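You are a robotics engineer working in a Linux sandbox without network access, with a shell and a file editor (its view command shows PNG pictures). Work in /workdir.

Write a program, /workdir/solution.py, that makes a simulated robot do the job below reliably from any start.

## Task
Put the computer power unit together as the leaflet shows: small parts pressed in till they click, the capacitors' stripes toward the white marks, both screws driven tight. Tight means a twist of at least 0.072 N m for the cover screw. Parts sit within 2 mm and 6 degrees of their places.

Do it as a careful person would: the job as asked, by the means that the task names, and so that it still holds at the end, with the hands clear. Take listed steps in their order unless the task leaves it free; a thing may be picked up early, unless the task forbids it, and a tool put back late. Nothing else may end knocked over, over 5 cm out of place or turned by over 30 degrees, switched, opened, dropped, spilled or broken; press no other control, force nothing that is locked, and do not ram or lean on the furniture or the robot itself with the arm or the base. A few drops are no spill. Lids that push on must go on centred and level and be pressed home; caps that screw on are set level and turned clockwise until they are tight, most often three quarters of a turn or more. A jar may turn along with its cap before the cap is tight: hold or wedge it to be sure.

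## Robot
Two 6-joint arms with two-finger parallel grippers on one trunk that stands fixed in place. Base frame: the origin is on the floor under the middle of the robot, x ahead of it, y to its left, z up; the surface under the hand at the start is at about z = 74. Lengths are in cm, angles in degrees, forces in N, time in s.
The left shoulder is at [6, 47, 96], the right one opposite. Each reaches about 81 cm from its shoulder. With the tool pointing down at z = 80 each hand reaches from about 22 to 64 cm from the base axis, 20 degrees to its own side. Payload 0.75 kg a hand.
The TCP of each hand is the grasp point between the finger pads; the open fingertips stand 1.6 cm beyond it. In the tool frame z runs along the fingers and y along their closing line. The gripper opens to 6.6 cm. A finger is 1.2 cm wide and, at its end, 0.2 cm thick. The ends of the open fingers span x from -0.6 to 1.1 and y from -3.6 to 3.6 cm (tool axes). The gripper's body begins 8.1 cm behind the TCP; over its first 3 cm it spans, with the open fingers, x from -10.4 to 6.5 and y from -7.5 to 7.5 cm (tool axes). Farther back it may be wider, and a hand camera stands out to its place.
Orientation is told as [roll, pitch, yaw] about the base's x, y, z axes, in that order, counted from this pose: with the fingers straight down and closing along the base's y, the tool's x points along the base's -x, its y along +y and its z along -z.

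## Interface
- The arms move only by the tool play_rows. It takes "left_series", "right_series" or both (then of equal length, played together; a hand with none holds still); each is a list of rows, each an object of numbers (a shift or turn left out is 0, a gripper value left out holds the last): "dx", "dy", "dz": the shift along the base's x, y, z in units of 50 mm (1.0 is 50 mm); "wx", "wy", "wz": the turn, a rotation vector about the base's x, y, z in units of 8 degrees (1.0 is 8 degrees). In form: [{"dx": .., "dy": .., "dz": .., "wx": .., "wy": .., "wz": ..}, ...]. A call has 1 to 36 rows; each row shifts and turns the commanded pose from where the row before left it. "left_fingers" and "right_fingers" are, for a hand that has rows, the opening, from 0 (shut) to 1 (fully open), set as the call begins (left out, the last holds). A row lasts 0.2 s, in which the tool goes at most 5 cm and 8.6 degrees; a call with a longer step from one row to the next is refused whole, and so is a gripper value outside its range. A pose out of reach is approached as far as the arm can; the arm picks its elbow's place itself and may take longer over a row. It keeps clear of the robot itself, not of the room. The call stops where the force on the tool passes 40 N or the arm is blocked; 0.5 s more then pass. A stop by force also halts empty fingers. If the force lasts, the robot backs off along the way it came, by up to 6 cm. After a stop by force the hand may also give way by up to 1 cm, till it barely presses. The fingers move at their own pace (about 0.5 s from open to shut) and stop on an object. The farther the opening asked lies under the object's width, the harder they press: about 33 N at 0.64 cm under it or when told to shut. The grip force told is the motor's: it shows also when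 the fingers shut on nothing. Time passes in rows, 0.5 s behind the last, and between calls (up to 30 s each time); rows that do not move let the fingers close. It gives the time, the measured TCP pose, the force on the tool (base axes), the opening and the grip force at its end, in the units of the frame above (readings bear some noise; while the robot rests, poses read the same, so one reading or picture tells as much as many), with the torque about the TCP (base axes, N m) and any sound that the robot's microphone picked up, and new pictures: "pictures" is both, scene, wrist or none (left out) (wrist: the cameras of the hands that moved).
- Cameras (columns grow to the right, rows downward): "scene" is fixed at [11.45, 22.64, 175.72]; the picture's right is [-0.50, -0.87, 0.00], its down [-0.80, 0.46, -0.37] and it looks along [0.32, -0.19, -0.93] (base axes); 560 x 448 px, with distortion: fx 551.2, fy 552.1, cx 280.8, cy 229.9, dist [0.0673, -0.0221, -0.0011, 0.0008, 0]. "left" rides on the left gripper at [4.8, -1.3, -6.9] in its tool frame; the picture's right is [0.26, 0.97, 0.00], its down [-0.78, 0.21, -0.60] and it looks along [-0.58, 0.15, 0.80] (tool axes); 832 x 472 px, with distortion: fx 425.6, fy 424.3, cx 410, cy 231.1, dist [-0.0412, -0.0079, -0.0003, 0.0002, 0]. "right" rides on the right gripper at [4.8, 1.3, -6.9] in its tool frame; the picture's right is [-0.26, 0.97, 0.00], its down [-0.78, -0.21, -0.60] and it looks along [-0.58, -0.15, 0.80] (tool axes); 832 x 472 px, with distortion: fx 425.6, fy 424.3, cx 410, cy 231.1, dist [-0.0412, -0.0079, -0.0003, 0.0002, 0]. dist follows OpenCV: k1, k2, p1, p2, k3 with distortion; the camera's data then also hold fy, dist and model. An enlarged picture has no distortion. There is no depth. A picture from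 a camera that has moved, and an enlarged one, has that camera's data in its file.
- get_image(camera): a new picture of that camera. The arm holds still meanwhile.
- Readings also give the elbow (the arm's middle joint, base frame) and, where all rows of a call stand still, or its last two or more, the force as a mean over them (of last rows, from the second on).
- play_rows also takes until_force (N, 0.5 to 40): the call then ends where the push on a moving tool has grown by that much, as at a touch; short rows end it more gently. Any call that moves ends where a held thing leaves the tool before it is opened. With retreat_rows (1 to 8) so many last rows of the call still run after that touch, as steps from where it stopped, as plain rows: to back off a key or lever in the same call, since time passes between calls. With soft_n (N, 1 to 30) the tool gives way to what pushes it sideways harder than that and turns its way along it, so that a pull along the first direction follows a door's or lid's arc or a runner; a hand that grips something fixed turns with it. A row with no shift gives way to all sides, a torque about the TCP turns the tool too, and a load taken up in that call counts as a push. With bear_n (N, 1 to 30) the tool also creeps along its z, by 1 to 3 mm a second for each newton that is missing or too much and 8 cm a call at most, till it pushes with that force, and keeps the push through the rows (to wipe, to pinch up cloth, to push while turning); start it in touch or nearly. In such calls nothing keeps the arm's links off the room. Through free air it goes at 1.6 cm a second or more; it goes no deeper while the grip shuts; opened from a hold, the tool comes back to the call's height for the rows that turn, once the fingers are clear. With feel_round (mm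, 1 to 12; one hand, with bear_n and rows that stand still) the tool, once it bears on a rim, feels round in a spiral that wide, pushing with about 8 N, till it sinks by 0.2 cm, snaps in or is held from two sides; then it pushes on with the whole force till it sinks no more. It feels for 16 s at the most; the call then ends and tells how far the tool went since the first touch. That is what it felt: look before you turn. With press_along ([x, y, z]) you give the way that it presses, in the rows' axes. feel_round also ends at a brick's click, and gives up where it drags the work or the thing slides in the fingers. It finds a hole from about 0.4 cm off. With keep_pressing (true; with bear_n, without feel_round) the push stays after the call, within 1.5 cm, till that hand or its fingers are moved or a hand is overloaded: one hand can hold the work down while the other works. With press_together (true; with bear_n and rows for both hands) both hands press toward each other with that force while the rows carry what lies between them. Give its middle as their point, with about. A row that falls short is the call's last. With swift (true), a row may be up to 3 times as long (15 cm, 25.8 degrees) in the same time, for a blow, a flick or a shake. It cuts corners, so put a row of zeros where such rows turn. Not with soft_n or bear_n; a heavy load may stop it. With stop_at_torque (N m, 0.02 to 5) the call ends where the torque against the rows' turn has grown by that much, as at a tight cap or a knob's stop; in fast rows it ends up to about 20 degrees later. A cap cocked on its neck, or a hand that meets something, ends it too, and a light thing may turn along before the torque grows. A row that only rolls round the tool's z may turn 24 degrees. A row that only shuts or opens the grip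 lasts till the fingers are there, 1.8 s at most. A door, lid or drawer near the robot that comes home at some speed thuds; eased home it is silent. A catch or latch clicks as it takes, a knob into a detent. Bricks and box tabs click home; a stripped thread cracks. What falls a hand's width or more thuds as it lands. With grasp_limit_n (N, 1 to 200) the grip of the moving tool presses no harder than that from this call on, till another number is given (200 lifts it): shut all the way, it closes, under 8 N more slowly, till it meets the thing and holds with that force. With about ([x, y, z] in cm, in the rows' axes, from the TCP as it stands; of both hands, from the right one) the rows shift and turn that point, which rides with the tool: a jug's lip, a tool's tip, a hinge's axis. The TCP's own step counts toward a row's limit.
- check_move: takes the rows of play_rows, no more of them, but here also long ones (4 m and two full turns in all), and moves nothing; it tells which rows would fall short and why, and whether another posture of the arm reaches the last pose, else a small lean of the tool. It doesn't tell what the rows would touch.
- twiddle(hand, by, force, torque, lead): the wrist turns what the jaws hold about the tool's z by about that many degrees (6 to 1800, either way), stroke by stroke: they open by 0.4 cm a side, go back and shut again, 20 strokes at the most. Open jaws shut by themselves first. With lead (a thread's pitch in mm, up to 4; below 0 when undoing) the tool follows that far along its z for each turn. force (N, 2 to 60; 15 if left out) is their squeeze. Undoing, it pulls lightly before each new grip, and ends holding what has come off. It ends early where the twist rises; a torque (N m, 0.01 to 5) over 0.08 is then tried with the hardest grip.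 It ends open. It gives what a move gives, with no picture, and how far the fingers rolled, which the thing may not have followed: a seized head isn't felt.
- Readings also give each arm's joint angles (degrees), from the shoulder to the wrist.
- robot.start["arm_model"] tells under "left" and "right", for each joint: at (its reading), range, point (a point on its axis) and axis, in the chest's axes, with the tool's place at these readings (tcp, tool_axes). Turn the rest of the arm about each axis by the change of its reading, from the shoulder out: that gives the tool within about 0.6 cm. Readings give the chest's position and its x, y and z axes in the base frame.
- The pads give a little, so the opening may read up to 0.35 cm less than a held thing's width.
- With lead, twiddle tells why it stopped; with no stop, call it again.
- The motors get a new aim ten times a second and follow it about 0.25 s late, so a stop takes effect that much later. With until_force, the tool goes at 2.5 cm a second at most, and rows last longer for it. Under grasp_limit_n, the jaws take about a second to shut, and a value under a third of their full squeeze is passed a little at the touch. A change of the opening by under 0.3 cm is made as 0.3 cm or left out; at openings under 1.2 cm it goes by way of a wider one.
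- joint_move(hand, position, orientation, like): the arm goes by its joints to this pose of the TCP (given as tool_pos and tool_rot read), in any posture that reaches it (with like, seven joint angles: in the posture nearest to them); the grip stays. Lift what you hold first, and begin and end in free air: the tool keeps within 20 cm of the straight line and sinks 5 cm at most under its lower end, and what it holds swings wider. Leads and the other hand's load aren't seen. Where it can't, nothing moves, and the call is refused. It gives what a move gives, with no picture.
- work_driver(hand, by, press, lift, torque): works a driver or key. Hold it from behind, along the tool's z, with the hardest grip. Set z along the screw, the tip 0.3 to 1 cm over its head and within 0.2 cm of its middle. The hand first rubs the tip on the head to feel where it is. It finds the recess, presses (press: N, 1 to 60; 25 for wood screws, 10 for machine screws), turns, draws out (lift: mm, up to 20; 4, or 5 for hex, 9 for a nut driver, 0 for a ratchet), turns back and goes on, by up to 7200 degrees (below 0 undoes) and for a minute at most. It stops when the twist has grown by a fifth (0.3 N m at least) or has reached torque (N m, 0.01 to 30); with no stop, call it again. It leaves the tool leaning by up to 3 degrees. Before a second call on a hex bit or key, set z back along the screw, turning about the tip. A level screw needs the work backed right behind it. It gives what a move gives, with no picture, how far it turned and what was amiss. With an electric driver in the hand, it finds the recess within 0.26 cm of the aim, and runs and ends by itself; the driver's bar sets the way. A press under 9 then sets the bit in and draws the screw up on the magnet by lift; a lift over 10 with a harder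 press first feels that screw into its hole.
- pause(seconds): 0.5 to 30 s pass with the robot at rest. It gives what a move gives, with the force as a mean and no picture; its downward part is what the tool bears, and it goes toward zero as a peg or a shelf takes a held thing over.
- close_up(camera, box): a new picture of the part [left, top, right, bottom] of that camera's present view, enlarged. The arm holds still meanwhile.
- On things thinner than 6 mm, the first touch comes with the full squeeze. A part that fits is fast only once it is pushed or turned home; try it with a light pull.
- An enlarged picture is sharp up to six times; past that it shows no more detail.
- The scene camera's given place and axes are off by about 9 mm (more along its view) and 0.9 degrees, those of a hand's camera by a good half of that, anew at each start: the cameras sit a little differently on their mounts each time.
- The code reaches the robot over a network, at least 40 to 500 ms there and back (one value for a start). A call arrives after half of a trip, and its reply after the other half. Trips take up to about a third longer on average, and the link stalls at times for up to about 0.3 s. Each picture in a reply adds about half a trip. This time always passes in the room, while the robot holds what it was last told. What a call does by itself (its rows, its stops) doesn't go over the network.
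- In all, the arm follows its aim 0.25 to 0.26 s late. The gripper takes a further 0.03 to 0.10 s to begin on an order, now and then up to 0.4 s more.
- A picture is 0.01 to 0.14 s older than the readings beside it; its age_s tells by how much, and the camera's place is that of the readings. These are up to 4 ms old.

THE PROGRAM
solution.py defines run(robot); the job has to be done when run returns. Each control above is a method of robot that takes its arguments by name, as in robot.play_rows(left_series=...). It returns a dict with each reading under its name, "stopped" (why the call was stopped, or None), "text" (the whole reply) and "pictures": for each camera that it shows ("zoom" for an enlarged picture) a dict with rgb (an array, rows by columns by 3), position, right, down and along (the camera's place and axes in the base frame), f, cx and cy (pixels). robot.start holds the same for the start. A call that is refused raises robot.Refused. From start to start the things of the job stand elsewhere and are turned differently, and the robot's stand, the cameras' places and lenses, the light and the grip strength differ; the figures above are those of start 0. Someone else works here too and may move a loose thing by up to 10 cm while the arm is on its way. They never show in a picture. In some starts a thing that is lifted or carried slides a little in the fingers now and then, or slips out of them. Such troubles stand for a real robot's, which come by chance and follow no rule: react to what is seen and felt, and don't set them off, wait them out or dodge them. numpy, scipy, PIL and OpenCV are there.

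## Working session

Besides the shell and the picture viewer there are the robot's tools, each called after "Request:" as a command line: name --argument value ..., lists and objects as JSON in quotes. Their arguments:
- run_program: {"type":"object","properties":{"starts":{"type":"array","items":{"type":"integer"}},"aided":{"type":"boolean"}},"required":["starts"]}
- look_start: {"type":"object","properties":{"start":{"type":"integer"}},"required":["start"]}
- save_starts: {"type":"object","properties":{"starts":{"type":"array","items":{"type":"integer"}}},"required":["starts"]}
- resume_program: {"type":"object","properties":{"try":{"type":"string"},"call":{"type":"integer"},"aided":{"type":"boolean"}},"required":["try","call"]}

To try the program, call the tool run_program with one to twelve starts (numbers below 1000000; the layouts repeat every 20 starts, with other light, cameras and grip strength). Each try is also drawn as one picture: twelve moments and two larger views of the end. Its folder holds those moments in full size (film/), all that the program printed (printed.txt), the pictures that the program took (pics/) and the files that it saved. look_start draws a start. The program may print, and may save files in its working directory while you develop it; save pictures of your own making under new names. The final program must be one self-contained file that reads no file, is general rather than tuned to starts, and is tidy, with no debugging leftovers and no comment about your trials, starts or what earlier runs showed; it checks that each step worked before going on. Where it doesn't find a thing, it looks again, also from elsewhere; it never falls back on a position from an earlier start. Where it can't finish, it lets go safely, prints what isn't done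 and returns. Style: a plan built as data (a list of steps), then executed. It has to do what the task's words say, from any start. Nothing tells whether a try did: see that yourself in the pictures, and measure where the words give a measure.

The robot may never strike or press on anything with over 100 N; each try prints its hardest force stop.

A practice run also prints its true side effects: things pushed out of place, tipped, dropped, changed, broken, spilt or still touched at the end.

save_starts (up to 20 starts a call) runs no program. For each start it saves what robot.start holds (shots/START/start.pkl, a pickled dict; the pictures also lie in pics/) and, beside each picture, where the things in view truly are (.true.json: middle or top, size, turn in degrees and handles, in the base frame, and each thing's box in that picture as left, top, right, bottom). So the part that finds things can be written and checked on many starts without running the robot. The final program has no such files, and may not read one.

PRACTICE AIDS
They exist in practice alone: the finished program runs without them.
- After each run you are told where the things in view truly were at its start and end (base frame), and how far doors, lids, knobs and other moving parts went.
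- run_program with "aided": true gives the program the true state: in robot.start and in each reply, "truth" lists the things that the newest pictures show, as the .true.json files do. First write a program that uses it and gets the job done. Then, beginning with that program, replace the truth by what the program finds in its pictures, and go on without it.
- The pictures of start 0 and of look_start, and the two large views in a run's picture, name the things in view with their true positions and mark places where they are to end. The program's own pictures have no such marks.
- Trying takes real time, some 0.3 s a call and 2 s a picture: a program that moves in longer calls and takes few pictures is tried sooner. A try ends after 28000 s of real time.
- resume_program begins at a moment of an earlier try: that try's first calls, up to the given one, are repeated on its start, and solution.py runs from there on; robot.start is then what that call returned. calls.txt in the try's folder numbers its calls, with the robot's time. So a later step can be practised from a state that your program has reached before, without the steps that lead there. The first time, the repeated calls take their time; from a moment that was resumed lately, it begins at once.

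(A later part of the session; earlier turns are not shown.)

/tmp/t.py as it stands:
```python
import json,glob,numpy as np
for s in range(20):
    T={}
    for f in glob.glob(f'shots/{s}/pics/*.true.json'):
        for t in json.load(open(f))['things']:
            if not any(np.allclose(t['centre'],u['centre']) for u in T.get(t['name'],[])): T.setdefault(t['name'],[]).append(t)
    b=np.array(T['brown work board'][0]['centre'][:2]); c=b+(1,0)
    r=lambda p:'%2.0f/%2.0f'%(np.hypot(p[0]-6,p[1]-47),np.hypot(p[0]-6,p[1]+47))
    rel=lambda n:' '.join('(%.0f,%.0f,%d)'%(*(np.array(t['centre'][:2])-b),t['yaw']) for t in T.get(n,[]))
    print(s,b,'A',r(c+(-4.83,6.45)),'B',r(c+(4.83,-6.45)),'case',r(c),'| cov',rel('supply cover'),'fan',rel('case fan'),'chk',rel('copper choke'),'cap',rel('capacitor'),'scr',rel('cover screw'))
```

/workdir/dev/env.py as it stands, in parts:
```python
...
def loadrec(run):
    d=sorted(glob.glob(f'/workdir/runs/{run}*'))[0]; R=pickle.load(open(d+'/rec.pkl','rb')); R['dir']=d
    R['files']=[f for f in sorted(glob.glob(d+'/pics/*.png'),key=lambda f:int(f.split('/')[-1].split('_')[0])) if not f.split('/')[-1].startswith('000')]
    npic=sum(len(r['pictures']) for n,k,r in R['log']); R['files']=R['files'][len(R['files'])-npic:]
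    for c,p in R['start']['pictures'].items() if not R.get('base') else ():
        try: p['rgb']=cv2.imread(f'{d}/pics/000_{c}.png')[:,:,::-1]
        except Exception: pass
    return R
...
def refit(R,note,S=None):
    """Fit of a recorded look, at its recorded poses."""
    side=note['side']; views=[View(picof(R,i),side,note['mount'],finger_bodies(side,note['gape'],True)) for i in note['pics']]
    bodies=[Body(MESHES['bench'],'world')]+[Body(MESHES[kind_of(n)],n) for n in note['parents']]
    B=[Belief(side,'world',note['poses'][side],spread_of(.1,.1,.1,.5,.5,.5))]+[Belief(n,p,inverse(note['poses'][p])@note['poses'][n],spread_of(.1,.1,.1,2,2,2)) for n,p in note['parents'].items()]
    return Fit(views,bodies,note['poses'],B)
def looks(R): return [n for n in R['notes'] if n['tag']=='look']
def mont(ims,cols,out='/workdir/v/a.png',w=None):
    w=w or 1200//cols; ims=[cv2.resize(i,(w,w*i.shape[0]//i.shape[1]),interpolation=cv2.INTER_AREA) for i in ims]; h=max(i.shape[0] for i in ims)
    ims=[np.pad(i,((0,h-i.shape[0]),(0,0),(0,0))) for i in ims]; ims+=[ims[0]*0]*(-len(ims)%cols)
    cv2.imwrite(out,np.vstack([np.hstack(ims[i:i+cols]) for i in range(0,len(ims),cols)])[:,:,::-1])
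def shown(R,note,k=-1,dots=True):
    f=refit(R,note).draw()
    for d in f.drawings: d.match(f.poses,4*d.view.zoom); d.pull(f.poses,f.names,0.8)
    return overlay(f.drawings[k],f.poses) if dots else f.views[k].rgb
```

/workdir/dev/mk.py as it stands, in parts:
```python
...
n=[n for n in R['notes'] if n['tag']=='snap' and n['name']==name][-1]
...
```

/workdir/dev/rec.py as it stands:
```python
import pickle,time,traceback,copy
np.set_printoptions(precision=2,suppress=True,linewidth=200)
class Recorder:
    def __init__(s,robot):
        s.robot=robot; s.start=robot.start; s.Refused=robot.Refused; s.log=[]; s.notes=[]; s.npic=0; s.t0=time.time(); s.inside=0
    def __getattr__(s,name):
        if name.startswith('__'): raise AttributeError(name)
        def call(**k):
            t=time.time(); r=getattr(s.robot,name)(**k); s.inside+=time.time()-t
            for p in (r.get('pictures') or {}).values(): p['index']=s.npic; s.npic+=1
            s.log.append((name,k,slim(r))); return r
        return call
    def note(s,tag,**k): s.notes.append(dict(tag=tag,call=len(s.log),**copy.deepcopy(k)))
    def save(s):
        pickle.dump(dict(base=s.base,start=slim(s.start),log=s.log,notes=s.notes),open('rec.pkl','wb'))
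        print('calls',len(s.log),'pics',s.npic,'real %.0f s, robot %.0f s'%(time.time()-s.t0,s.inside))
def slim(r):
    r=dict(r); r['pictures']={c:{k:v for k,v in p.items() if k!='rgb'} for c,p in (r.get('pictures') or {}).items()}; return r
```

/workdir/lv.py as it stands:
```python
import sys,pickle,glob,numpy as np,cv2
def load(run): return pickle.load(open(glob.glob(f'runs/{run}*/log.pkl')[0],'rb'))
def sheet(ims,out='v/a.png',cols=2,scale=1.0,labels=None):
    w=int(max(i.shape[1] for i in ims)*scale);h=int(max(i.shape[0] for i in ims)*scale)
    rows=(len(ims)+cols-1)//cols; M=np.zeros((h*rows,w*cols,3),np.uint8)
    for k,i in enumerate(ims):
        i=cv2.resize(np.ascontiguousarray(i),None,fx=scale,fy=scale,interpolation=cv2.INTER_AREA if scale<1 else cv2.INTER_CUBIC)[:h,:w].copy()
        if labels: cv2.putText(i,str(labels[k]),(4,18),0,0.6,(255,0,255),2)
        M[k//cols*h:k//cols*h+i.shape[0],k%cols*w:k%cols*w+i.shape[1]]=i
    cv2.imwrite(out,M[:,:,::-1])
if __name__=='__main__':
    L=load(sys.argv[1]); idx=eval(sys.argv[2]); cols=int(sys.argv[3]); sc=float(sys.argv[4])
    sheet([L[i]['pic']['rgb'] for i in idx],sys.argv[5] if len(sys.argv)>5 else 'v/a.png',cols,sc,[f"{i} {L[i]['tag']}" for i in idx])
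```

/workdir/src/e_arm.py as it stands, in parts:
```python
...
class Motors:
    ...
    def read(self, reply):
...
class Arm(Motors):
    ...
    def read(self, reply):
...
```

```bash
cd /workdir; cat src/i_grasp.py src/j_skills.py
```

```text
# ---------------------------------------------------------------- choosing grasps

# The fingers close on point along one of the axes. Their tips go one of the depths past it, with the
# pads off centre by one of the slides, and they lean about the closing line by up to lean from the part's upright.
Grip = namedtuple('Grip', 'point axes width depths lean slides', defaults=((0.0,),))
Grasp = namedtuple('Grasp', 'tool point axis width cost')
Move = namedtuple('Move', 'arm grasp target final')

BESIDE_STRIPE = [turn(angle * Z) @ Y for angle in (0, -15, 15, -30, 30, -45, 45)]
GRIPS = {
    'board': [Grip((-0.09, -0.64, 2.9), [X], 2.92, (0.7,), 45)],
    'fuse': [Grip((0, 0, 0), [turn(angle * Y) @ X for angle in (0, -10, 10, -20, 20)], 0.62, (0.45,), 30)],
    'choke': [Grip((0, 0, 1.95), [X], 2.66, (0.5, 0.25, 0.1), 135), Grip((0, 0, 2.4), [Y], 1.1, (0.7,), 30)],
    'card': [Grip((0, 0, 3.7), [X], 0.52, (0.7,), 45)],
    'capacitor': [Grip((0, 0, 3.0), BESIDE_STRIPE, 2.14, (0.6, 0.35), 135)],
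    'fan': [Grip((0, 0, 7.5), [Y], 2.52, (0.5, 0.25), 45)],
    'cover': [Grip((0, 0, 8.7), [X], 4.25, (0.65, 0.45), 37.5)],
    'screw': [Grip((0, 0, 1.33), [X], 0.9, (0.3, 0.2), 135, (0.0, -0.3, 0.3))],
}
PAD_MIDDLE, FINGER_END, LEAST_PLAY = 0.3, 1.6, 0.35
STEEPEST_LEAN, RESTAGING = 62, 2.5


def is_upright(place):
    return place[2, 2] > 0.9


def grasps_of(kind, upright):
    """Poses of the tool in a part's own axes."""
    grasps = []
    for grip in GRIPS[kind]:
        most = min(grip.lean, 45) if upright else grip.lean
        for axis in grip.axes if upright or kind == 'fuse' else grip.axes[:1]:
            for lean in np.arange(-most, most + 1, 7.5):
                along = turn(lean * axis) @ unit(axis * axis[2] - Z)
                for side in (axis, -axis):
                    rotation = np.c_[np.cross(side, along), side, along]
                    for (rank, depth), slide in itertools.product(enumerate(grip.depths), grip.slides):
                        tool = pose(grip.point - rotation @ (PAD_MIDDLE + slide, 0, FINGER_END - depth), rotation)
                        grasps.append(Grasp(tool, np.array(grip.point), side, grip.width, 0.25 * rank + abs(slide)))
    return grasps


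def grasp_costs(arm, terrain, places, grasps, lift, banned):
    """How awkward each grasp is for a part at each of these places; infinite where it cannot be."""
    tools = places[:, None] @ np.array([grasp.tool for grasp in grasps])
    leans = np.degrees(np.arccos(np.clip(-tools[..., 2, 2], -1, 1)))
    cost = np.where(leans < STEEPEST_LEAN, (leans / 45)**4 + (leans / 60)**2 + (tools[..., 2, 1] / 0.4)**2, np.inf)
    for side, tool in banned:
        near = (np.abs(tools[..., :3, :3] - tool[:3, :3]).max((-1, -2)) < 0.1) & (np.abs(tools - tool)[..., 3].max(-1) < 1.5)
        cost[near & (side == arm.side)] += 6
    widths = np.array([grasp.width for grasp in grasps]) + np.zeros(cost.shape)
    for width in np.unique(widths):
        rows, columns = np.nonzero(np.isfinite(cost) & (widths == width))
        for first in range(0, len(rows), 2000):
            mine = rows[first:first + 2000], columns[first:first + 2000]
            cost[mine] += stance_costs(arm, terrain, tools[mine], min(width + 2 * LEAST_PLAY, FULL_OPENING), lift)
    return cost


def stance_costs(arm, terrain, tools, opening, lift):
    joints = arm.joints_for(tools)
    cost = 0.5 * (strain(joints) + strain(arm.joints_for(tools + lift * np.outer(np.r_[Z, 0], (0, 0, 0, 1)))))
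    outline = hand_outline(opening)
    fine = np.flatnonzero(np.isfinite(cost))
    cost[fine[terrain.forearm_clearance(arm, joints[fine]) < 0]] = np.inf
    for extra, penalty in ((0, np.inf), (1, 1.0), (2, 0.3)):
        fine = np.flatnonzero(np.isfinite(cost))
        raised = outline + np.outer(outline[:, 3] == 0, (0, 0, -0.8 * (MARGINS[extra] - MARGINS[0]), 0))
        cost[fine[terrain.clearance(tools[fine], raised, extra) < 0]] += penalty
    return cost


def staging_places(kind, terrain, rests):
    """Poses in which a part can be set down on free stretches of the bench."""
    free = cv2.distanceTransform(np.uint8(np.abs(terrain.heights) < 0.05), cv2.DIST_L2, 3) * terrain.CELL
    free, places = np.minimum(cv2.blur(free, (5, 5)), 4.5), []
    points = surface_points(MESHES[kind], 60)[0]
    while True:
        _, room, _, (column, row) = cv2.minMaxLoc(free)
        if room < 1.8:
            return np.array(places).reshape(-1, 4, 4)
        cv2.circle(free, (column, row), 50, 0, -1)
        spot = (*(terrain.CORNER + terrain.CELL * np.array([row, column])), 0)
        for place in [pose(spot, turn(yaw * Z)) @ rest for rest in rests for yaw in range(0, 360, 15)]:
            if terrain.grown[(2, *terrain.cells(carry(place, points)))].max() < 0.8 * MARGINS[2] + 0.05:
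                places.append(place)


def plan_move(scene, name, goals, lift, banned, straight_from=lambda place: True):
    """The first move on the cheapest way of a part to one of its goals, set down in between where need be."""
    kind, here = kind_of(name), scene.pose_of(name)
    grasps, arms = grasps_of(kind, is_upright(here) and kind != 'screw'), list(scene.arms.values())

    def costs(places, height, **changes):
        return np.hstack([grasp_costs(arm, scene.terrain(arm, **changes), places, grasps, height, banned) for arm in arms])

    start = costs(here[None], 3.0)[0] + np.tile([grasp.cost for grasp in grasps], len(arms))
    ends = costs(goals, lift, without=[name], added=[(MESHES[kind], goals[0])])
    total = start + ends.min(0) + (0 if straight_from(here) else np.inf)
    best = int(np.argmin(total))
    move, least = Move(arms[best // len(grasps)], grasps[best % len(grasps)], goals[np.argmin(ends[:, best])], True), total[best]
    if kind in LOOSE and least > start.min() + ends.min() + RESTAGING:
        places = staging_places(kind, scene.terrain(arms[0], without=[name]), LOOSE[kind][1])
        stops = costs(places, 3.0, without=[name]) + 0.01 * np.linalg.norm(places[:, :3, 3] - here[:3, 3], axis=1)[:, None]
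        again = stops + np.tile([grasp.cost for grasp in grasps], len(arms)) + RESTAGING
        onward = direct = np.where([straight_from(place) for place in places], (again + ends.min(0)).min(1), np.inf)
        for _ in range(2):
            onward = np.minimum(direct, (again + (stops + onward[:, None]).min(0, initial=np.inf)).min(1))
        ways = start + stops + onward[:, None]
        if ways.min(initial=np.inf) < least:
            stop, best = np.unravel_index(np.argmin(ways), ways.shape)
            move, least = Move(arms[best // len(grasps)], grasps[best % len(grasps)], places[stop], False), ways.min()
    if not np.isfinite(least):
        raise Trouble(f'no grasp takes the {name} to its place')
    return move, least
# ---------------------------------------------------------------- moving about and looking round

PARKED = pose((28, 48, 110), tool_rotation(0))
OVERVIEWS = [pose((25, 20, 113), tool_rotation(-15, -10)), pose((30, 16, 112), tool_rotation(-5, -5))]
SURVEY_SPOTS = {'left': [(7, 30), (-8, 28), (10, 8), (-9, 6)], 'right': [(-9, -6), (10, -8), (9, -30), (-7, -22)]}
LOOSE_PARTS = ['cover', 'fan', 'capacitor 1', 'capacitor 2', 'choke', 'screw 1', 'screw 2']
VIEW_ROTATIONS = np.array([tool_rotation(yaw, lean, roll) for yaw in range(-180, 180, 20)
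                           for lean in (-36, -24, -12, 0, 12, 24, 36) for roll in (-15, 0, 15)])


def for_side(tool, side):
    """A pose of the left hand in the base frame, mirrored where it is for the right one."""
    mirror = np.diag([1, SIDES[side], 1, 1])
    return mirror @ tool @ mirror


def swing_high(arm, tool):
    """Go to a pose in the base frame that lies high over the table, before anything is known."""
    raised = arm.kinematics.backward(shifted(arm.reading, max(0.0, 106 - arm.reading[2, 3]) * Z))
    raised = raised if np.isfinite(raised).all() else arm.joints - (0, 10, 0, 0, 0, 0)
    if not arm.follow([*arch(arm.joints, raised, 0), *arch(raised, arm.kinematics.backward(for_side(tool, arm.side)), 3)]):
        raise Trouble(f'the {arm.side} arm cannot move freely')


def held_by(scene, arm):
    return next((name for name, belief in scene.beliefs.items() if belief.parent == arm.side), None)


def travel(scene, arm, goal, opening=None):
    """Take a hand to a pose by a way that is clear, once the other hand has left the bench."""
    for other in scene.arms.values():
        if other is not arm:
            park(scene, other)
    carry_to(scene, arm, goal, opening)


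def park(scene, arm):
    if norm(gap(arm.reading, for_side(PARKED, arm.side))[:3]) > 8:
        carry_to(scene, arm, arm.ends()[0] @ for_side(PARKED, arm.side))


def carry_to(scene, arm, goal, opening=None):
    outline, held = hand_outline(arm.opening), held_by(scene, arm)
    if opening is not None:
        outline = np.vstack([outline, hand_outline(opening)[:2 * len(FINGER)]])
    if held:
        mesh = MESHES[kind_of(held)]
        points = carry(scene.beliefs[held].mean, surface_points(mesh, int(45 * mesh.radius))[0])
        outline = np.vstack([outline, np.c_[points, np.ones(len(points))]])
    path = way_to(arm, goal, scene.terrain(arm), outline)
    if path is None:
        raise Trouble(f'the {arm.side} hand finds no clear way')
    fingers = {} if opening is None else {arm.side + '_fingers': min(opening / FULL_OPENING, 1.0)}
    if not arm.follow(path, **fingers):
        raise Trouble(f'the {arm.side} hand was stopped on its way')


def viewpoints(scene, arm, target, distance, slant):
    """Poses from which a hand's camera sees a point from about the slant's direction, the handiest first."""
    terrain, ray = scene.terrain(arm), unit((PAD_MIDDLE, 0, FINGER_END) - arm.mount[:3, 3])
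    tools = np.tile(np.eye(4), (len(VIEW_ROTATIONS), 1, 1))
    tools[:, :3, :3] = VIEW_ROTATIONS
    tools[:, :3, 3] = target - VIEW_ROTATIONS @ (arm.mount[:3, 3] + distance * ray)
    joints, askew = arm.joints_for(tools), np.degrees(np.arccos(np.clip(-VIEW_ROTATIONS @ ray @ unit(slant), -1, 1)))
    cost = strain(joints) + (askew / 18)**2 + 0.004 * np.abs(joints - arm.joints).sum(1)
    fine = np.flatnonzero(np.isfinite(cost))
    fine = fine[(terrain.clearance(tools[fine], hand_outline(FULL_OPENING), 3) > 0)
                & (terrain.forearm_clearance(arm, joints[fine]) > 0)]
    if scene.surveyed:
        fine = fine[scene.terrain(arm, ['driver'] * (scene.beliefs['driver'].parent != 'world')).in_sight((tools[fine] @ arm.mount)[:, :3, 3], target)]
    return [(cost[k], arm, tools[k]) for k in fine[np.argsort(cost[fine])][:4]]


def go_and_see(scene, arms, target, distance, slants=(Z,)):
    """Bring the handiest of these hands to where it sees a point; returns that arm, or None."""
    choices = [choice for arm in arms for slant in slants for choice in viewpoints(scene, arm, np.asarray(target, float), distance, slant)]
    for _, arm, tool in sorted(choices, key=lambda choice: choice[0]):
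        if arm.may_reach(arm.joints_for(tool)):
            travel(scene, arm, tool, FULL_OPENING)
            return arm
    return None


def missing(scene):
    return [name for name in LOOSE_PARTS if name not in scene.beliefs]


def spot_missing(scene, arm, fit):
    if scene.registered(fit):
        given_up = set()
        for name in missing(scene):
            if kind_of(name) not in given_up and not spot_part(scene, arm, fit.views[0], name):
                given_up.add(kind_of(name))


def get_bearings(scene):
    """Calibrate each hand's camera high over the bench and find the bench with it."""
    for arm in scene.arms.values():
        if arm.side == 'right':
            swing_high(arm, PARKED)
    for arm in scene.arms.values():
        for tool in OVERVIEWS:
            swing_high(arm, tool)
            try:
                fit = scene.register(arm, scene.calibrate_camera(arm))
                break
            except Trouble:
                if tool is OVERVIEWS[-1]:
                    raise
        spot_missing(scene, arm, fit)
        for x, y in SURVEY_SPOTS[arm.side]:
            if go_and_see(scene, [arm], (x, y, 0), 27):
                spot_missing(scene, arm, scene.look(arm))
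        park(scene, arm)
    scene.surveyed = True


# ---------------------------------------------------------------- handling


def tip_error(arm, goal, point):
    """The step that is left to the goal, for a point given in the tool's axes."""
    return gap(arm.tool() @ pose(point), goal @ pose(point))


def glide(arm, goal, pace=0.5):
    """Move the hand straight to a pose nearby."""
    path = straight(arm, arm.tool(), goal, pace)
    if not np.isfinite(path).all():
        raise Trouble(f'the {arm.side} hand cannot reach that far')
    return arm.follow(path)


def inch(arm, step, point, shoulder, rows=1, **options):
    """Make a small step with the wrist, which is finest, and with the shoulder if told; the other joints stay stuck."""
    used, weights = [1, 3, 4, 5][not shoulder:], np.array([1, 1, 1 if shoulder else 0.1, 0.02, 0.02, 0.05])
    effect, change = lever(arm.tool()[:3, :3] @ point) @ arm.jacobian(), np.zeros(6)
    change[used] = np.linalg.lstsq(effect[:, used] * weights[:, None], step * weights, rcond=None)[0]
    return arm.follow([arm.joints + change * (k + 1) / rows for k in range(rows)], fine=True, **options)


def trim(arm, goal, point, tolerance, height=0.25):
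    """Bring a point of the hand to its goal, within a tolerance sideways and another in height."""
    for _ in range(10):
        error = tip_error(arm, goal, point)
        if norm(error[:2]) > 0.6 or abs(error[2]) > 1.5 or norm(error[3:]) > 2.0:
            glide(arm, goal)
        elif norm(error[:2]) > tolerance or abs(error[2]) > height:
            inch(arm, 0.85 * error, point, abs(error[2]) > height, 1 + int(abs(error[2]) / 0.3))
        else:
            break
    if _ > 5: print('    trim', _, tip_error(arm, goal, point))
    return tip_error(arm, goal, point)


def bearing(arm, point, force):
    """The lead of the joints that makes a point of the hand push down with a force."""
    effect = lever(arm.tool()[:3, :3] @ point) @ arm.jacobian()
    return -np.degrees(effect[2]) * force / 100 / STIFFNESS


def widest_opening(scene, arm, tool, grasp, most, terrain):
    for play in np.arange(most, LEAST_PLAY, -0.1):
        opening = min(grasp.width + 2 * play, FULL_OPENING)
        raised = hand_outline(opening) - np.outer(hand_outline(opening)[:, 3] == 0, (0, 0, 0.16, 0))
        if terrain.clearance(tool[None], raised, 1)[0] > 0:
            return opening
    return min(grasp.width + 2 * LEAST_PLAY, FULL_OPENING)


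def pinch_of(grasp):
    """Where the fingers pinch a part, in the tool's axes."""
    return carry(inverse(grasp.tool), grasp.point)


def grip_doubt(in_hand, pinch, scale):
    """How far a part may have shifted between the fingers, and turned about where they pinch it."""
    to_origin = lever(in_hand[:3, 3] - pinch)
    return to_origin @ spread_of(*(scale * np.array([0.08, 0.03, 0.08, 0.7, 3.0, 0.7]))) @ to_origin.T


def see_resting(scene, arm, name, wide=True):
    """Look at a part that lies free, and make sure that it is still there."""
    scene.loosen(name)
    fit = scene.look(arm, scene.outline_of(name, 2.0), wide)
    print('  resting', name, np.array(fit.support(name)), 'bg', np.array(fit.support('world', 'case', 'board')))
    if fit.support(name)[0] < 0.5:
        raise Trouble(f'the {name} is not where it was')
    return fit


def see_held(scene, arm, name, grasp, around=(), wide=False):
    """Look at a held part together with what lies around its goal."""
    belief = scene.beliefs[name]
    scene.beliefs[name] = belief._replace(spread=belief.spread + grip_doubt(belief.mean, pinch_of(grasp), 0.7))
    fit = scene.look(arm, np.vstack([scene.outline_of(name, 0.5), *around]), wide, held=name)
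    print('  held', name, np.array(fit.support(name)), gap(belief.mean, scene.beliefs[name].mean), 'bg', np.array(fit.support('world', 'case', 'board')))
    return fit


def read_marks(scene, arm, name, fit):
    """Tell which way round a fan or capacitor is; returns whether the picture showed that."""
    place = facing_shown(scene, fit.views[-1], name)
    if place is not None:
        print('  marks', name, gap(scene.pose_of(name), place))
        scene.put(name, scene.beliefs[name].parent, place, (0.08, 0.08, 0.08, 2, 2, 2))
        scene.adopt(arm, scene.fit(arm, fit.views).refine(5, 4))
    return place is not None


def examine(scene, name):
    """Look at the marked face of a fan or capacitor."""
    place, mesh = scene.pose_of(name), MESHES[kind_of(name)]
    target = np.r_[carry(place, mesh.middle)[:2], carry(place, mesh.points)[:, 2].max() - 0.3]
    face = place[:3, 1 if name == 'fan' else 2]
    slants = [Z] if abs(face[2]) > 0.7 else [Z + face, Z - face]
    for distance in (17, 21, 25):
        arm = go_and_see(scene, scene.arms.values(), target, distance + mesh.radius - 2, slants)
        if arm and read_marks(scene, arm, name, see_resting(scene, arm, name)):
            return
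    raise Trouble(f'no picture shows which way round the {name} is')


def pick(scene, arm, name, grasp):
    """Take a part and lift it clear of its place."""
    def goal(height):
        return shifted(scene.pose_of(name) @ grasp.tool, height * Z)

    pinch = pinch_of(grasp)
    travel(scene, arm, goal(3.5), widest_opening(scene, arm, goal(0), grasp, 0.8, scene.terrain(arm)))
    see_resting(scene, arm, name)
    glide(arm, goal(1.4))
    trim(arm, goal(1.1), pinch, 0.15, 0.45)
    see_resting(scene, arm, name, False)
    trim(arm, goal(-tip_error(arm, goal(0), pinch)[2]), pinch, 0.08)
    trim(arm, goal(0), pinch, 0.1, 0.12)
    arm.set_opening(0.0, 5)
    print('  grip', arm.opening, arm.reply[arm.side + '_finger_force'])
    if not -0.45 < arm.opening - grasp.width < 0.25 or arm.opening < 0.05:
        raise Trouble(f'the fingers did not close on the {name}')
    before = inverse(arm.tool()) @ scene.pose_of(name)
    middle = carry(before, grasp.point)
    rotation = turn(np.degrees(np.cross(before[:3, :3] @ grasp.axis, Y))) @ before[:3, :3]
    in_hand = pose(middle * (1, 0, 1) - rotation @ grasp.point, rotation)
    scene.beliefs[name] = Belief(name, arm.side, in_hand, grip_doubt(in_hand, pinch, 1.0))
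    if not glide(arm, shifted(arm.tool(), 3.0 * Z)):
        raise Trouble(f'the {name} does not come up')
    see_held(scene, arm, name, grasp)


def let_go(scene, arm, name, grasp, parent):
    """Open the fingers where a part now rests, and raise them clear of it."""
    scene.put(name, parent, scene.pose_of(name), (0.1, 0.1, 0.1, 2, 2, 2))
    arm.set_opening(widest_opening(scene, arm, arm.tool(), grasp, 0.6, scene.terrain(arm)), 4)
    glide(arm, shifted(arm.tool(), 3.0 * Z))


def set_down(scene, arm, name, grasp, place):
    """Stand a held part on the bench."""
    def goal(height):
        return shifted(place, height * Z) @ inverse(scene.beliefs[name].mean)

    pinch = pinch_of(grasp)
    travel(scene, arm, goal(2.0))
    see_held(scene, arm, name, grasp, wide=True)
    glide(arm, goal(0.7))
    trim(arm, goal(0.5), pinch, 0.3, 0.3)
    inch(arm, tip_error(arm, goal(-0.15), pinch) * (0, 0, 1, 1, 1, 1), pinch, True, 4, touching=True)
    print('  down', tip_error(arm, goal(0), pinch), arm.force)
    let_go(scene, arm, name, grasp, 'world')
    scene.put(name, 'world', shifted(place, (scene.pose_of(name) - place)[:3, 3] * (1, 1, 0)), resting_doubt(kind_of(name)))
    return see_resting(scene, arm, name)


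def press(arm, point, most):
    """Push down with a point of the hand, harder and harder, till a snap is heard; tells whether it was."""
    clicks, resting = arm.clicks, arm.joints + arm.lead
    start = arm.tool()
    for force in range(5, most + 1, 5):
        ok = arm.play([resting + bearing(arm, point, force)] * 3)
        print('  ', force, ok, tip_error(arm, start, point), arm.force, [l for l in arm.reply['text'].split('\n') if not l.startswith(('left', 'right', 'time', 'chest'))])
        if not ok:
            return arm.clicks > clicks
        if arm.clicks > clicks:
            break
    arm.play([resting] * 2)
    return arm.clicks > clicks


def insert(scene, arm, name, grasp, seat, fitting):
    """Take a held part through its gates, lower it onto its seat and press it home."""
    def goal(offset):
        return shifted(scene.pose_of(fitting.parent) @ seat, offset) @ inverse(scene.beliefs[name].mean)

    def look(wide):
        see_held(scene, arm, name, grasp, [scene.outline_of(name, 1.5, scene.pose_of(fitting.parent) @ seat)], wide)
        return scene.beliefs[name].mean[:3, 3]

    travel(scene, arm, goal(fitting.gates[0] + 1.5 * Z))
    foot = look(True)
    for gate in fitting.gates:
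        glide(arm, goal(gate))
        trim(arm, goal(gate), foot, 0.15)
        foot = look(False)
        trim(arm, goal(gate), foot, 0.06, 0.3)
    if fitting.gates[-1][2] - fitting.drop > 2:
        glide(arm, goal((fitting.drop + 0.9) * Z), 0.3)
        print('  glided', tip_error(arm, goal((fitting.drop + 0.9) * Z), foot), arm.force)
        trim(arm, goal((fitting.drop + 0.7) * Z), foot, 0.1, 0.3)
    inch(arm, tip_error(arm, goal(fitting.drop * Z), foot), foot, True, 6, touching=True)
    print('  down', tip_error(arm, goal(fitting.drop * Z), foot), arm.force)
    if not fitting.drop:
        press(arm, pinch_of(grasp), fitting.force)
    let_go(scene, arm, name, grasp, fitting.parent)
    if fitting.drop:
        scene.put(name, fitting.parent, scene.pose_of(fitting.parent) @ seat, (0.1, 0.1, 0.3, 1, 1, 1))
    see_resting(scene, arm, name)
    print('  rel', gap(scene.pose_of(fitting.parent) @ seat, scene.pose_of(name)))


def push_home(scene, name, spot, force):
    """Press on a spot of a part with shut fingertips; tells whether it snapped."""
    tip, target = np.array([PAD_MIDDLE, 0, FINGER_END]), carry(scene.pose_of(name), spot)
    tools = np.tile(np.eye(4), (len(VIEW_ROTATIONS), 1, 1))
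    tools[:, :3, :3], tools[:, :3, 3] = VIEW_ROTATIONS, target + 0.3 * Z - VIEW_ROTATIONS @ tip
    leans = np.degrees(np.arccos(-VIEW_ROTATIONS[:, 2, 2]))
    costs = [stance_costs(arm, scene.terrain(arm), tools, 0.0, 3.0) + (leans / 25)**2 for arm in scene.arms.values()]
    side, best = np.unravel_index(np.argmin(costs), np.shape(costs))
    arm = list(scene.arms.values())[side]

    def goal(height):
        return pose(carry(scene.pose_of(name), spot) + height * Z - VIEW_ROTATIONS[best] @ tip, VIEW_ROTATIONS[best])

    travel(scene, arm, goal(2.0), 2.5)
    see_resting(scene, arm, name)
    arm.set_opening(0.0)
    glide(arm, goal(0.7))
    trim(arm, goal(0.5), tip, 0.12, 0.3)
    inch(arm, tip_error(arm, goal(-0.1), tip), tip, True, 4, touching=True)
    print('  touch', tip_error(arm, goal(0), tip), arm.force)
    snapped = press(arm, tip, force)
    glide(arm, goal(3.0))
    arm.set_opening(3.0)
    see_resting(scene, arm, name)
    return snapped
```

```bash
cd /workdir; export OMP_NUM_THREADS=1 OPENBLAS_NUM_THREADS=1; cat runs/031_start0/printed.txt | tail -30; cat dev/t.py dev/hooks.py dev/mk.py; rm -f v/a.png; cat > /tmp/a.py <<'E'
exec(open('/workdir/dev/env.py').read())
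R=loadrec('031'); L=looks(R); print(len(L),[(n['side'],len(n['pics'])) for n in L])
mont([shown(R,n,-1) for n in L[:6]],2,w=700)
E
python3 /tmp/a.py
```

```text
  resting driver [  0.52 383.9 ] bg [0. 0.]
  resting driver [  0.55 175.2 ] bg [0. 0.]
  grip 3.16 32.9
  held driver [  0.65 177.9 ] [ 0.8   0.09 -1.13 -0.56  4.41 -0.24] bg [0. 0.]
[0.2 0.  0. ] [(' screw', [38.7, 11.9, 83.3], 10.0, 0), ('driver', [33.9, -26.0, 88.3], -121.0, 86)]
sweep 0.6140885992093139 100.0
  held driver [  0.67 312.9 ] [ 0.05  0.01 -0.07 -0.15  0.19 -0.09] bg [ 0.9  45.15]
SNAP hover call 769
[(np.float64(6.1), 0), (np.float64(2.7), 30), (np.float64(2.0), 60), (np.float64(1.8), 90), (np.float64(1.9), 120), (np.float64(1.9), 150), (np.float64(2.2), 180), (np.float64(2.2), 210), (np.float64(2.6), 240), (np.float64(5.2), 270), (np.float64(10.9), 300), (np.float64(12.6), 330)]
  drv [  0.42 154.6 ] [ 0.73 25.9 ] [  0.7 585.2] moved [ 0.08  0.21 -0.03] tip-head [-0.34 -0.55  1.05] [(' screw', [38.7, 11.9, 83.3], 10.0, 0), ('driver', [38.6, 12.5, 95.2], 91.0, 83)]
  drv [  0.83 148.2 ] [ 0.76 29.4 ] [  0.78 386.6 ] moved [ 0.05 -0.02  0.  ] tip-head [-0.21 -0.54  0.99] [(' screw', [38.7, 11.9, 83.3], 10.0, 0), ('driver', [38.7, 12.4, 95.1], 92.0, 83)]
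  drv [ 0.51 73.5 ] [ 0.68 23.8 ] [  0.83 243.25] moved [-0.  0. -0.] tip-head [0.03 0.03 0.29] [(' screw', [38.7, 11.9, 83.3], 10.0, 0), ('driver', [38.7, 12.7, 94.5], 91.0, 81)]
  drv [ 0.49 73.5 ] [ 0.67 23.8 ] [  0.84 241.6 ] moved [-0.  0. -0.] tip-head [0.03 0.03 0.28] [(' screw', [38.7, 11.9, 83.3], 10.0, 0), ('driver', [38.7, 12.7, 94.6], 91.0, 81)]
SNAP above call 779
calls 25 pics 12 real 59 s, robot 54 s
exec(open('/workdir/dev/off.py').read())
exec(open('/workdir/dev/rec.py').read()); exec(open('/workdir/dev/hooks.py').read())
def scene_at(run,name):
    R=loadrec(run); n=[n for n in R['notes'] if n['tag']=='snap' and n['name']==name][-1]
    rep=[r for c,k,r in R['log'][:n['call']] if 'left_tool_pos' in r][-1]
    return restore(Fake({'start':rep}),n['state'])
def instrument(robot):
    old=Scene.adopt
    def adopt(S,arm,fit):
        robot.note('look',side=arm.side,poses=fit.poses,before=S.poses(),mount=arm.mount,gape=arm.gape(),pics=[v.index for v in fit.views],support={n:fit.support(n) for n in fit.poses},parents={n:b.parent for n,b in S.beliefs.items()})
        old(S,arm,fit)
    Scene.adopt=adopt
    init=View.__init__
    def vinit(v,picture,*a,**k): init(v,picture,*a,**k); v.index=picture.get('index')
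    View.__init__=vinit
def snapshot(S,tag):
    st=dict(beliefs={n:tuple(b) for n,b in S.beliefs.items()},extra={k:v for k,v in vars(S).items() if k not in('robot','arms','beliefs')},
            arms={s:{k:v for k,v in vars(a).items() if k not in('robot','kinematics','reply')} for s,a in S.arms.items()},
            wide={s:{k:(v[:0] if k=='rgb' and 0 else v) for k,v in S.robot.start['pictures'][s].items() if k!='rgb'} for s in S.arms})
    S.robot.note('snap',name=tag,state=st); print('SNAP',tag,'call',len(S.robot.log)+S.robot.base,flush=True)
def restore(robot,st):
    robot.start=dict(robot.start); robot.start['pictures']={s:dict(p,rgb=np.zeros((472,832,3),np.uint8)) for s,p in st['wide'].items()}
    S=Scene(robot); S.beliefs={n:Belief(*b) for n,b in st['beliefs'].items()}; vars(S).update(st['extra'])
    for s,a in S.arms.items(): vars(a).update(st['arms'][s])
    return S
Recorder.base=0
"""mk.py RUN SNAPNAME xN.py : build a solution.py that resumes from a snapshot (STATE is embedded)."""
import sys,pickle,glob,base64,zlib,subprocess
run,name,x=sys.argv[1:4]
R=pickle.load(open(sorted(glob.glob(f'/workdir/runs/{run}*'))[0]+'/rec.pkl','rb'))
n=[n for n in R['notes'] if n['tag']=='snap' and n['name']==name][-1]
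base=R.get('base',0)+n['call']
open('/workdir/dev/state.py','w').write('import base64,zlib\nSTATE=pickle.loads(zlib.decompress(base64.b64decode(%r)))\nRecorder.base=%d\n'%(base64.b64encode(zlib.compress(pickle.dumps(n['state']))),base))
subprocess.run(['python3','build.py','dev/rec.py','dev/hooks.py','dev/state.py',x],cwd='/workdir'); print('resume at call',base)
8 [('right', 2), ('right', 1), ('right', 1), ('right', 2), ('left', 2), ('left', 2), ('left', 1), ('left', 1)]
```

View /workdir/v/a.png

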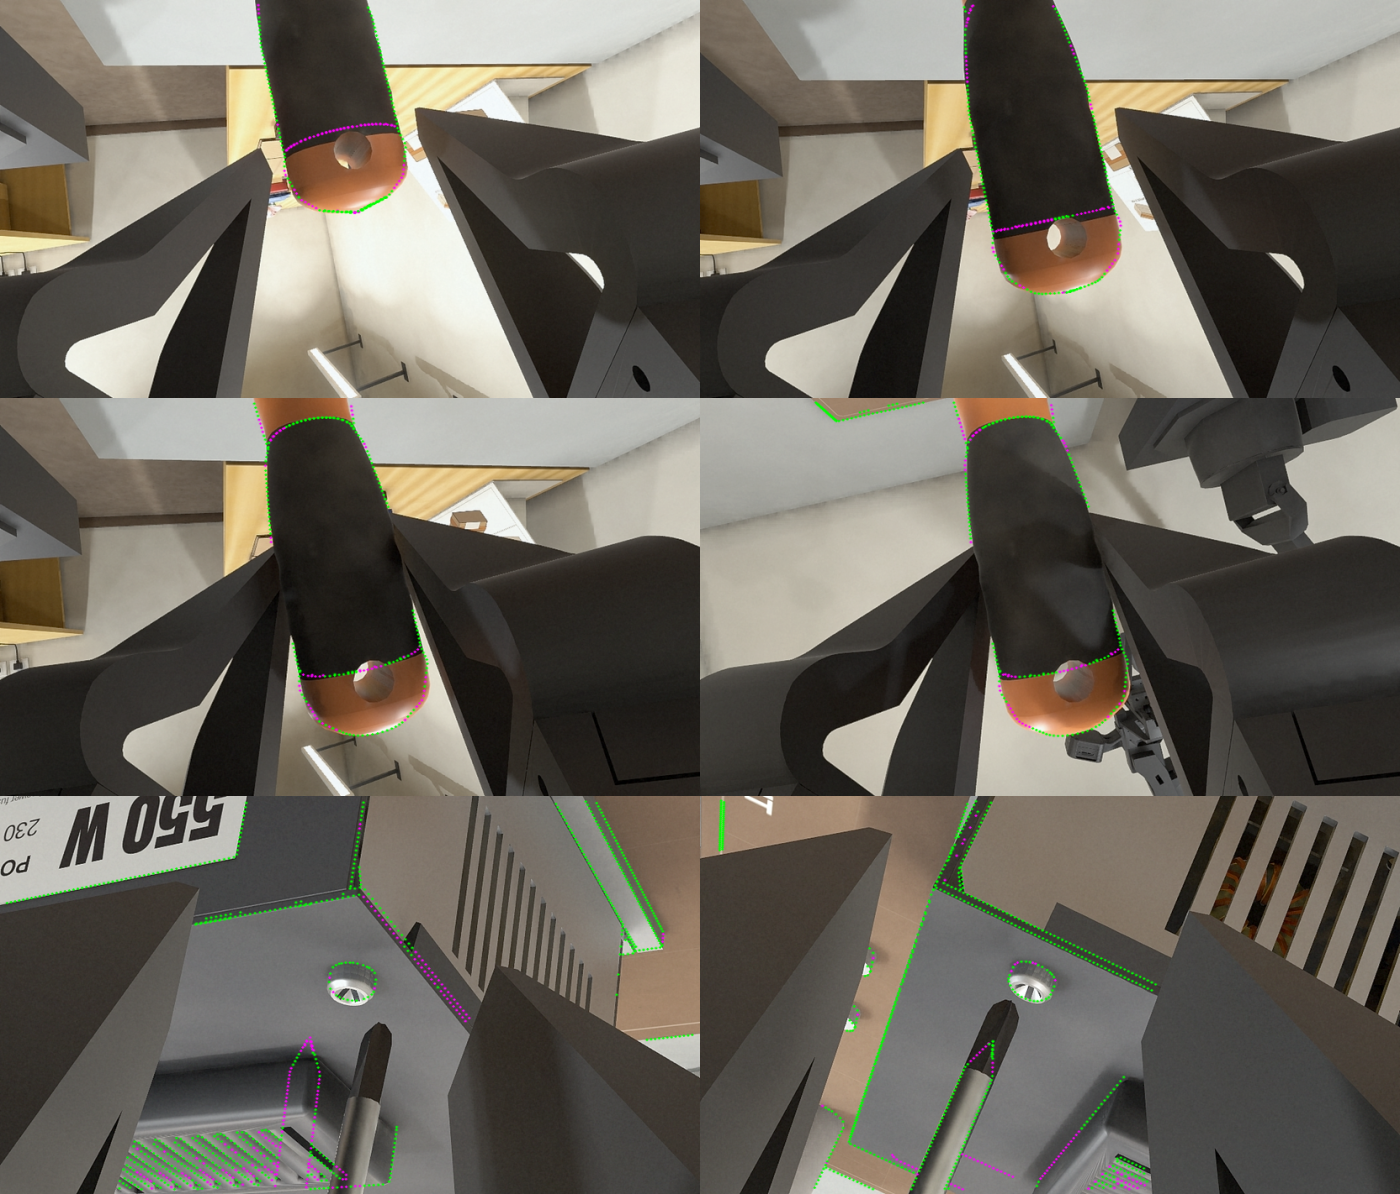

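```bash
cd /workdir; export OMP_NUM_THREADS=1 OPENBLAS_NUM_THREADS=1; rm -f v/a.png; cat > /tmp/a.py <<'E'
exec(open('/workdir/dev/env.py').read())
R=loadrec('031'); L=looks(R)
mont([shown(R,L[4],0),shown(R,L[5],0),shown(R,L[7],0),shown(R,L[0],0)],2,w=800)
E
python3 /tmp/a.py; cat dev/tune.py; python3 - <<'E'
import json,glob
for s in (0,1,2,3):
    for f in glob.glob(f'/workdir/shots/{s}/pics/*scene*.true.json'):
        for t in json.load(open(f)) if isinstance(json.load(open(f)),list) else json.load(open(f))['things']:
            if 'driver' in t['name']: print(s,t)
E
```

```text
# tunes the float literals of src/c_models.py against a list of Fit objects (bodies carry mesh.name)
import re
SRC='/workdir/src/c_models.py'
def literals(text):
    """groups: (function name, line number, abs value) -> list of (start,end)"""
    groups={}; fn=None; pos=0
    for ln,line in enumerate(text.split('\n')):
        m=re.match(r'def (\w+)',line)
        if m: fn=m.group(1)
        elif re.match(r'[A-Z_, ]+ =',line): fn='global'
        if '#' not in line and '"""' not in line:
            for m in re.finditer(r'(?<![\w.])\d+\.\d+(?![\w.])',line):
                v=float(m.group())
                if v>0.025 and fn and len(m.group().split('.')[1])<3: groups.setdefault((fn,ln,v),[]).append((pos+m.start(),pos+m.end()))
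        pos+=len(line)+1
    return groups
def subst(text,groups,vals,fmt=repr):
    ed=sorted((s,e,v) for g,v in zip(groups.values(),vals) for s,e in g)
    out='';last=0
    for s,e,v in ed: out+=text[last:s]+fmt(v); last=e
    return out+text[last:]
def solids_of(g,name):
    if name[-1]=='2': return mirrored(g[name[:-1]+'_solids']())
    return g[name+'_solids']()
def make(text,names):
    g=dict(globals()); exec(text,g); M={}
    for n in names: M[n]=Mesh(solids_of(g,n)); M[n].name=n
    return M
def points_of(text,names):
    g=dict(globals()); exec(text,g)
    return {n:np.vstack([s[0] for s in solids_of(g,n)]) for n in names}
def remesh(f,M):
    for o in [f]+f.views: o.bodies=[x._replace(mesh=M[x.mesh.name]) if hasattr(x.mesh,'name') else x for x in o.bodies]
def tune(fits,which,reaches,sd=0.2,write=True,keep=()):
    text=open(SRC).read(); G=literals(text); keys=list(G)
    names=sorted({b.mesh.name for f in fits for o in [f]+f.views for b in o.bodies if hasattr(b.mesh,'name')})
    v0=np.array([k[2] for k in keys]); v=v0.copy()
    base=points_of(text,names); D={n:{} for n in names}; free=[]
    for i,k in enumerate(keys):
        if not (k[0]=='global' or k[0].replace('_solids','') in which) or k[2] in keep: continue
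        u=v0.copy(); u[i]+=0.004
        cand=names if k[0]=='global' else [n for n in names if n.rstrip('2')==k[0].replace('_solids','')]
        P=points_of(subst(text,G,[float(x) for x in u]),cand); used=False
        for n in cand:
            d=(P[n]-base[n])/0.004
            if np.abs(d).max()>1e-6: D[n][len(free)]=d; used=True
        if used: free.append(i)
    m=len(free); D={n:(np.array(list(d)),np.array(list(d.values()))) for n,d in D.items() if d}
    where={s:j for j,i in enumerate(free) for s,e in G[keys[i]]}; ends={e:j for j,i in enumerate(free) for s,e in G[keys[i]]}
    pairs={(ends[e],where[s]) for e in ends for s in (e+2,e+3) if s in where and text[e:s] in (', ',', -') and ends[e]!=where[s] and abs(v0[free[ends[e]]]-v0[free[where[s]]])<0.31}
    for reach in reaches:
        M=make(subst(text,G,[float(x) for x in v]),names)
        S=np.eye(m)/sd**2; b=(v0-v)[free]/sd**2; sup=[]
        for i,j in pairs:
            r=np.zeros(m); r[i]=1; r[j]=-1; w=1/(0.002 if reach>4 else 0.012)**2; S+=w*np.outer(r,r); b+=w*r*(r@(v0-v)[free])
        for f in fits:
            remesh(f,M)
            f.draw().settle(5); sup.append(f.support()[0])
            H,g=f.equations(None); A=np.zeros((m,m)); B=np.zeros((m,len(g))); a=np.zeros(m)
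            for d in f.drawings:
                r=max(2,reach*d.view.f/950); d.trust=d.trust*((d.trust>0.5)|(reach<=6)); d.match(f.poses,r); h2,g2=d.pull(f.poses,f.names,max(0.8,r/2.5)); H=H+h2; g=g+g2
                world,local,at=d.locate(f.poses)
                ac=np.einsum('ij,ijk->ik',d.normal,d.drift(f.poses,local)); Jx=np.hstack([d.share(n)[:,None]*np.c_[ac,np.radians(np.cross(world-f.poses[n][:3,3],ac))] for n in f.names])
                axes=d.view.camera(f.poses)[:3,:3].T
                pull=np.einsum('ij,ijk->ik',d.normal,axes[:2]-(local[:,:2]/local[:,2:])[:,:,None]*axes[2])*(d.view.f/local[:,2:])
                Jp=np.zeros((len(at),m))
                for k,body in enumerate(d.bodies):
                    n=getattr(body.mesh,'name',None); mine=np.flatnonzero(d.body==k)
                    if n not in D or not len(mine): continue
                    e=body.mesh.edges[d.edge[mine]]; t=d.part[mine][None,:,None]
                    dP=D[n][1][:,e[:,0]]*(1-t)+D[n][1][:,e[:,1]]*t
                    R=(f.poses[body.frame]@body.offset)[:3,:3]
                    Jp[mine[:,None],D[n][0]]=np.einsum('pij,ij->ip',dP,pull[mine]@R)
                W=d.weight*getattr(f,'worth',1.0)
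                A+=Jp.T@(Jp*W[:,None]); B+=Jp.T@(Jx*W[:,None]); a+=Jp.T@(W*d.miss)
            K=B@np.linalg.inv(H); S+=A-K@B.T; b+=a-K@g; f.drawings=[]
        step=np.linalg.solve(S,b); v[free]+=np.clip(step*(1.6 if reach>6 else 1.2),-0.15,0.15); v=np.maximum(v,0.011)
        print('reach',reach,'support %.3f'%np.mean(sup),'max step %.3f'%np.abs(step).max(),flush=True)
    sdv=np.sqrt(np.diag(np.linalg.inv(S)))
    print(' '.join('L%d:%g>%.2f(%.2f)'%(keys[i][1]+1,v0[i],v[i],s) for i,s in zip(free,sdv) if abs(v[i]-v0[i])>0.1))
    new=subst(text,G,v,lambda x:repr(round(float(x),2)))
    if write: open(SRC,'w').write(new)
    M=make(new,names)
    for f in fits: remesh(f,M)
0 {'name': 'cross screwdriver', 'centre': [33.8, -25.9, 85.4], 'size': [20.4, 3.4, 3.1], 'yaw': -115.0, 'tilt': 87, 'foot_top_z': [75.1, 95.7], 'handles': [[33.9, -25.6, 91.1]], 'box': [445, 172, 471, 211]}
1 {'name': 'cross screwdriver', 'centre': [23.8, -20.9, 85.4], 'size': [20.4, 3.4, 3.1], 'yaw': -114.0, 'tilt': 87, 'foot_top_z': [75.1, 95.7], 'handles': [[23.9, -20.6, 91.1]], 'box': [481, 254, 525, 285]}
2 {'name': 'cross screwdriver', 'centre': [28.8, -30.9, 85.4], 'size': [20.4, 3.4, 3.1], 'yaw': -115.0, 'tilt': 87, 'foot_top_z': [75.1, 95.7], 'handles': [[28.9, -30.6, 91.1]], 'box': [487, 279, 520, 305]}
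3 {'name': 'cross screwdriver', 'centre': [33.8, -30.9, 85.4], 'size': [20.4, 3.4, 3.1], 'yaw': -115.0, 'tilt': 87, 'foot_top_z': [75.1, 95.7], 'handles': [[33.9, -30.6, 91.1]], 'box': [288, 227, 326, 354]}
```

View /workdir/v/a.png

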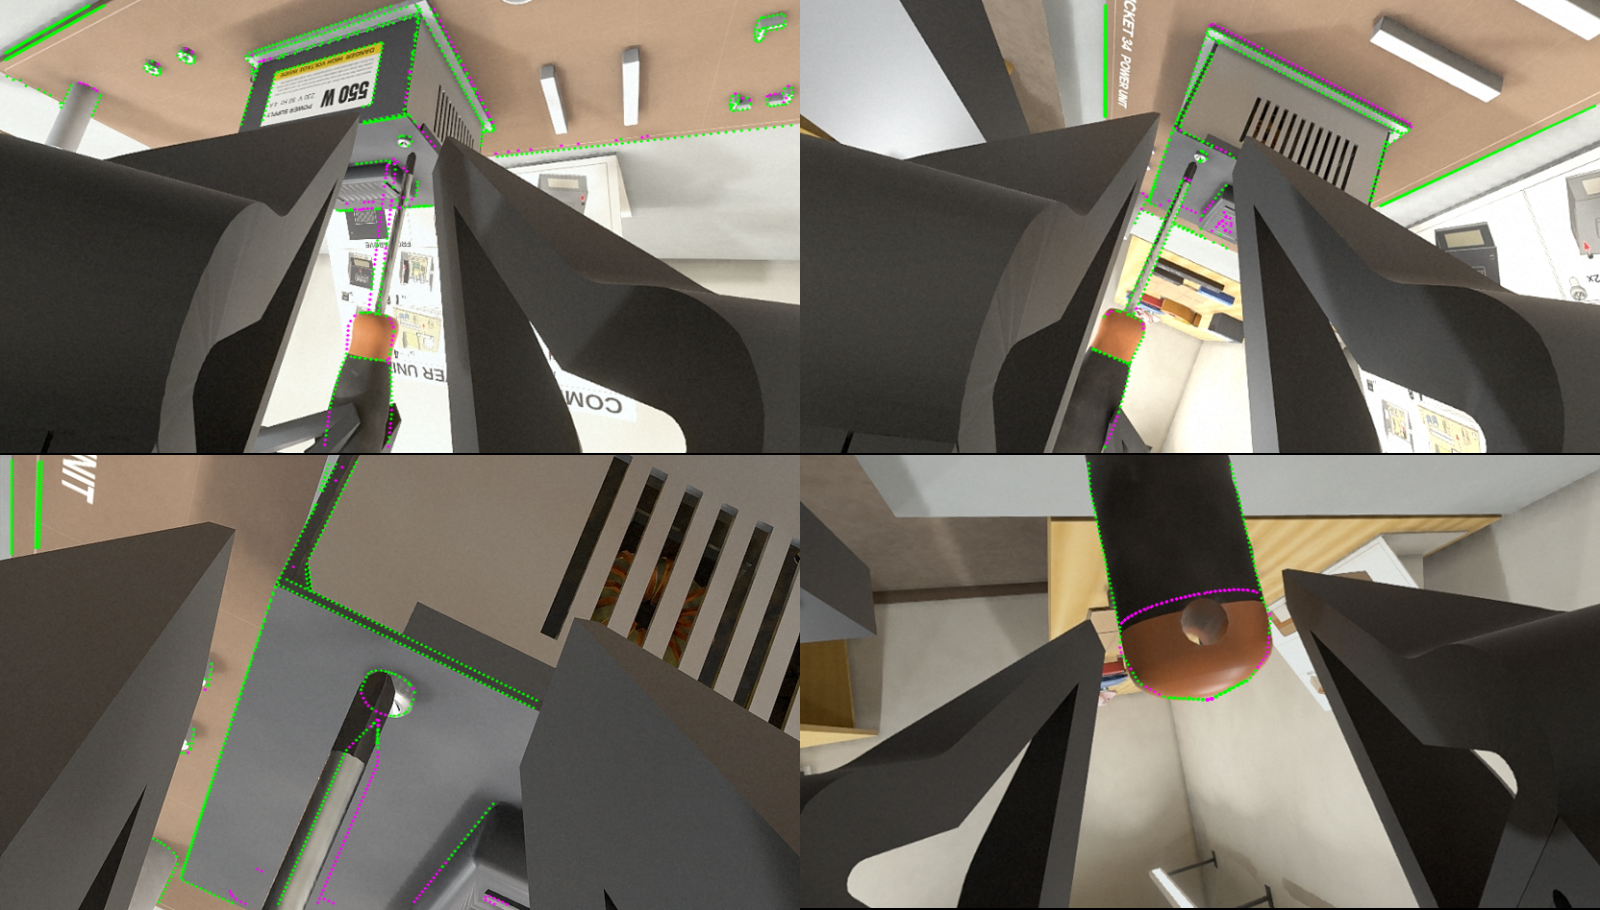

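```bash
cd /workdir; export OMP_NUM_THREADS=1 OPENBLAS_NUM_THREADS=1; rm -f v/a.png; cat > /tmp/a.py <<'E'
exec(open('/workdir/dev/env.py').read())
R=loadrec('031'); L=looks(R)
ims=[]
for n in (L[4],L[5]):
    f=refit(R,n); v=f.views[1]; print(v.rgb.shape)
    ims.append(cv2.resize(v.rgb[180:472,300:520],None,fx=3,fy=3,interpolation=cv2.INTER_CUBIC))
for n in (L[4],L[5]):
    f=refit(R,n); v=f.views[0]
    ims.append(cv2.resize(v.rgb[180:472,300:520],None,fx=3,fy=3,interpolation=cv2.INTER_CUBIC))
cv2.imwrite('v/a.png',np.hstack(ims)[:,:,::-1])
E
python3 /tmp/a.py
```

```text
(474, 832, 3)
(474, 832, 3)
```

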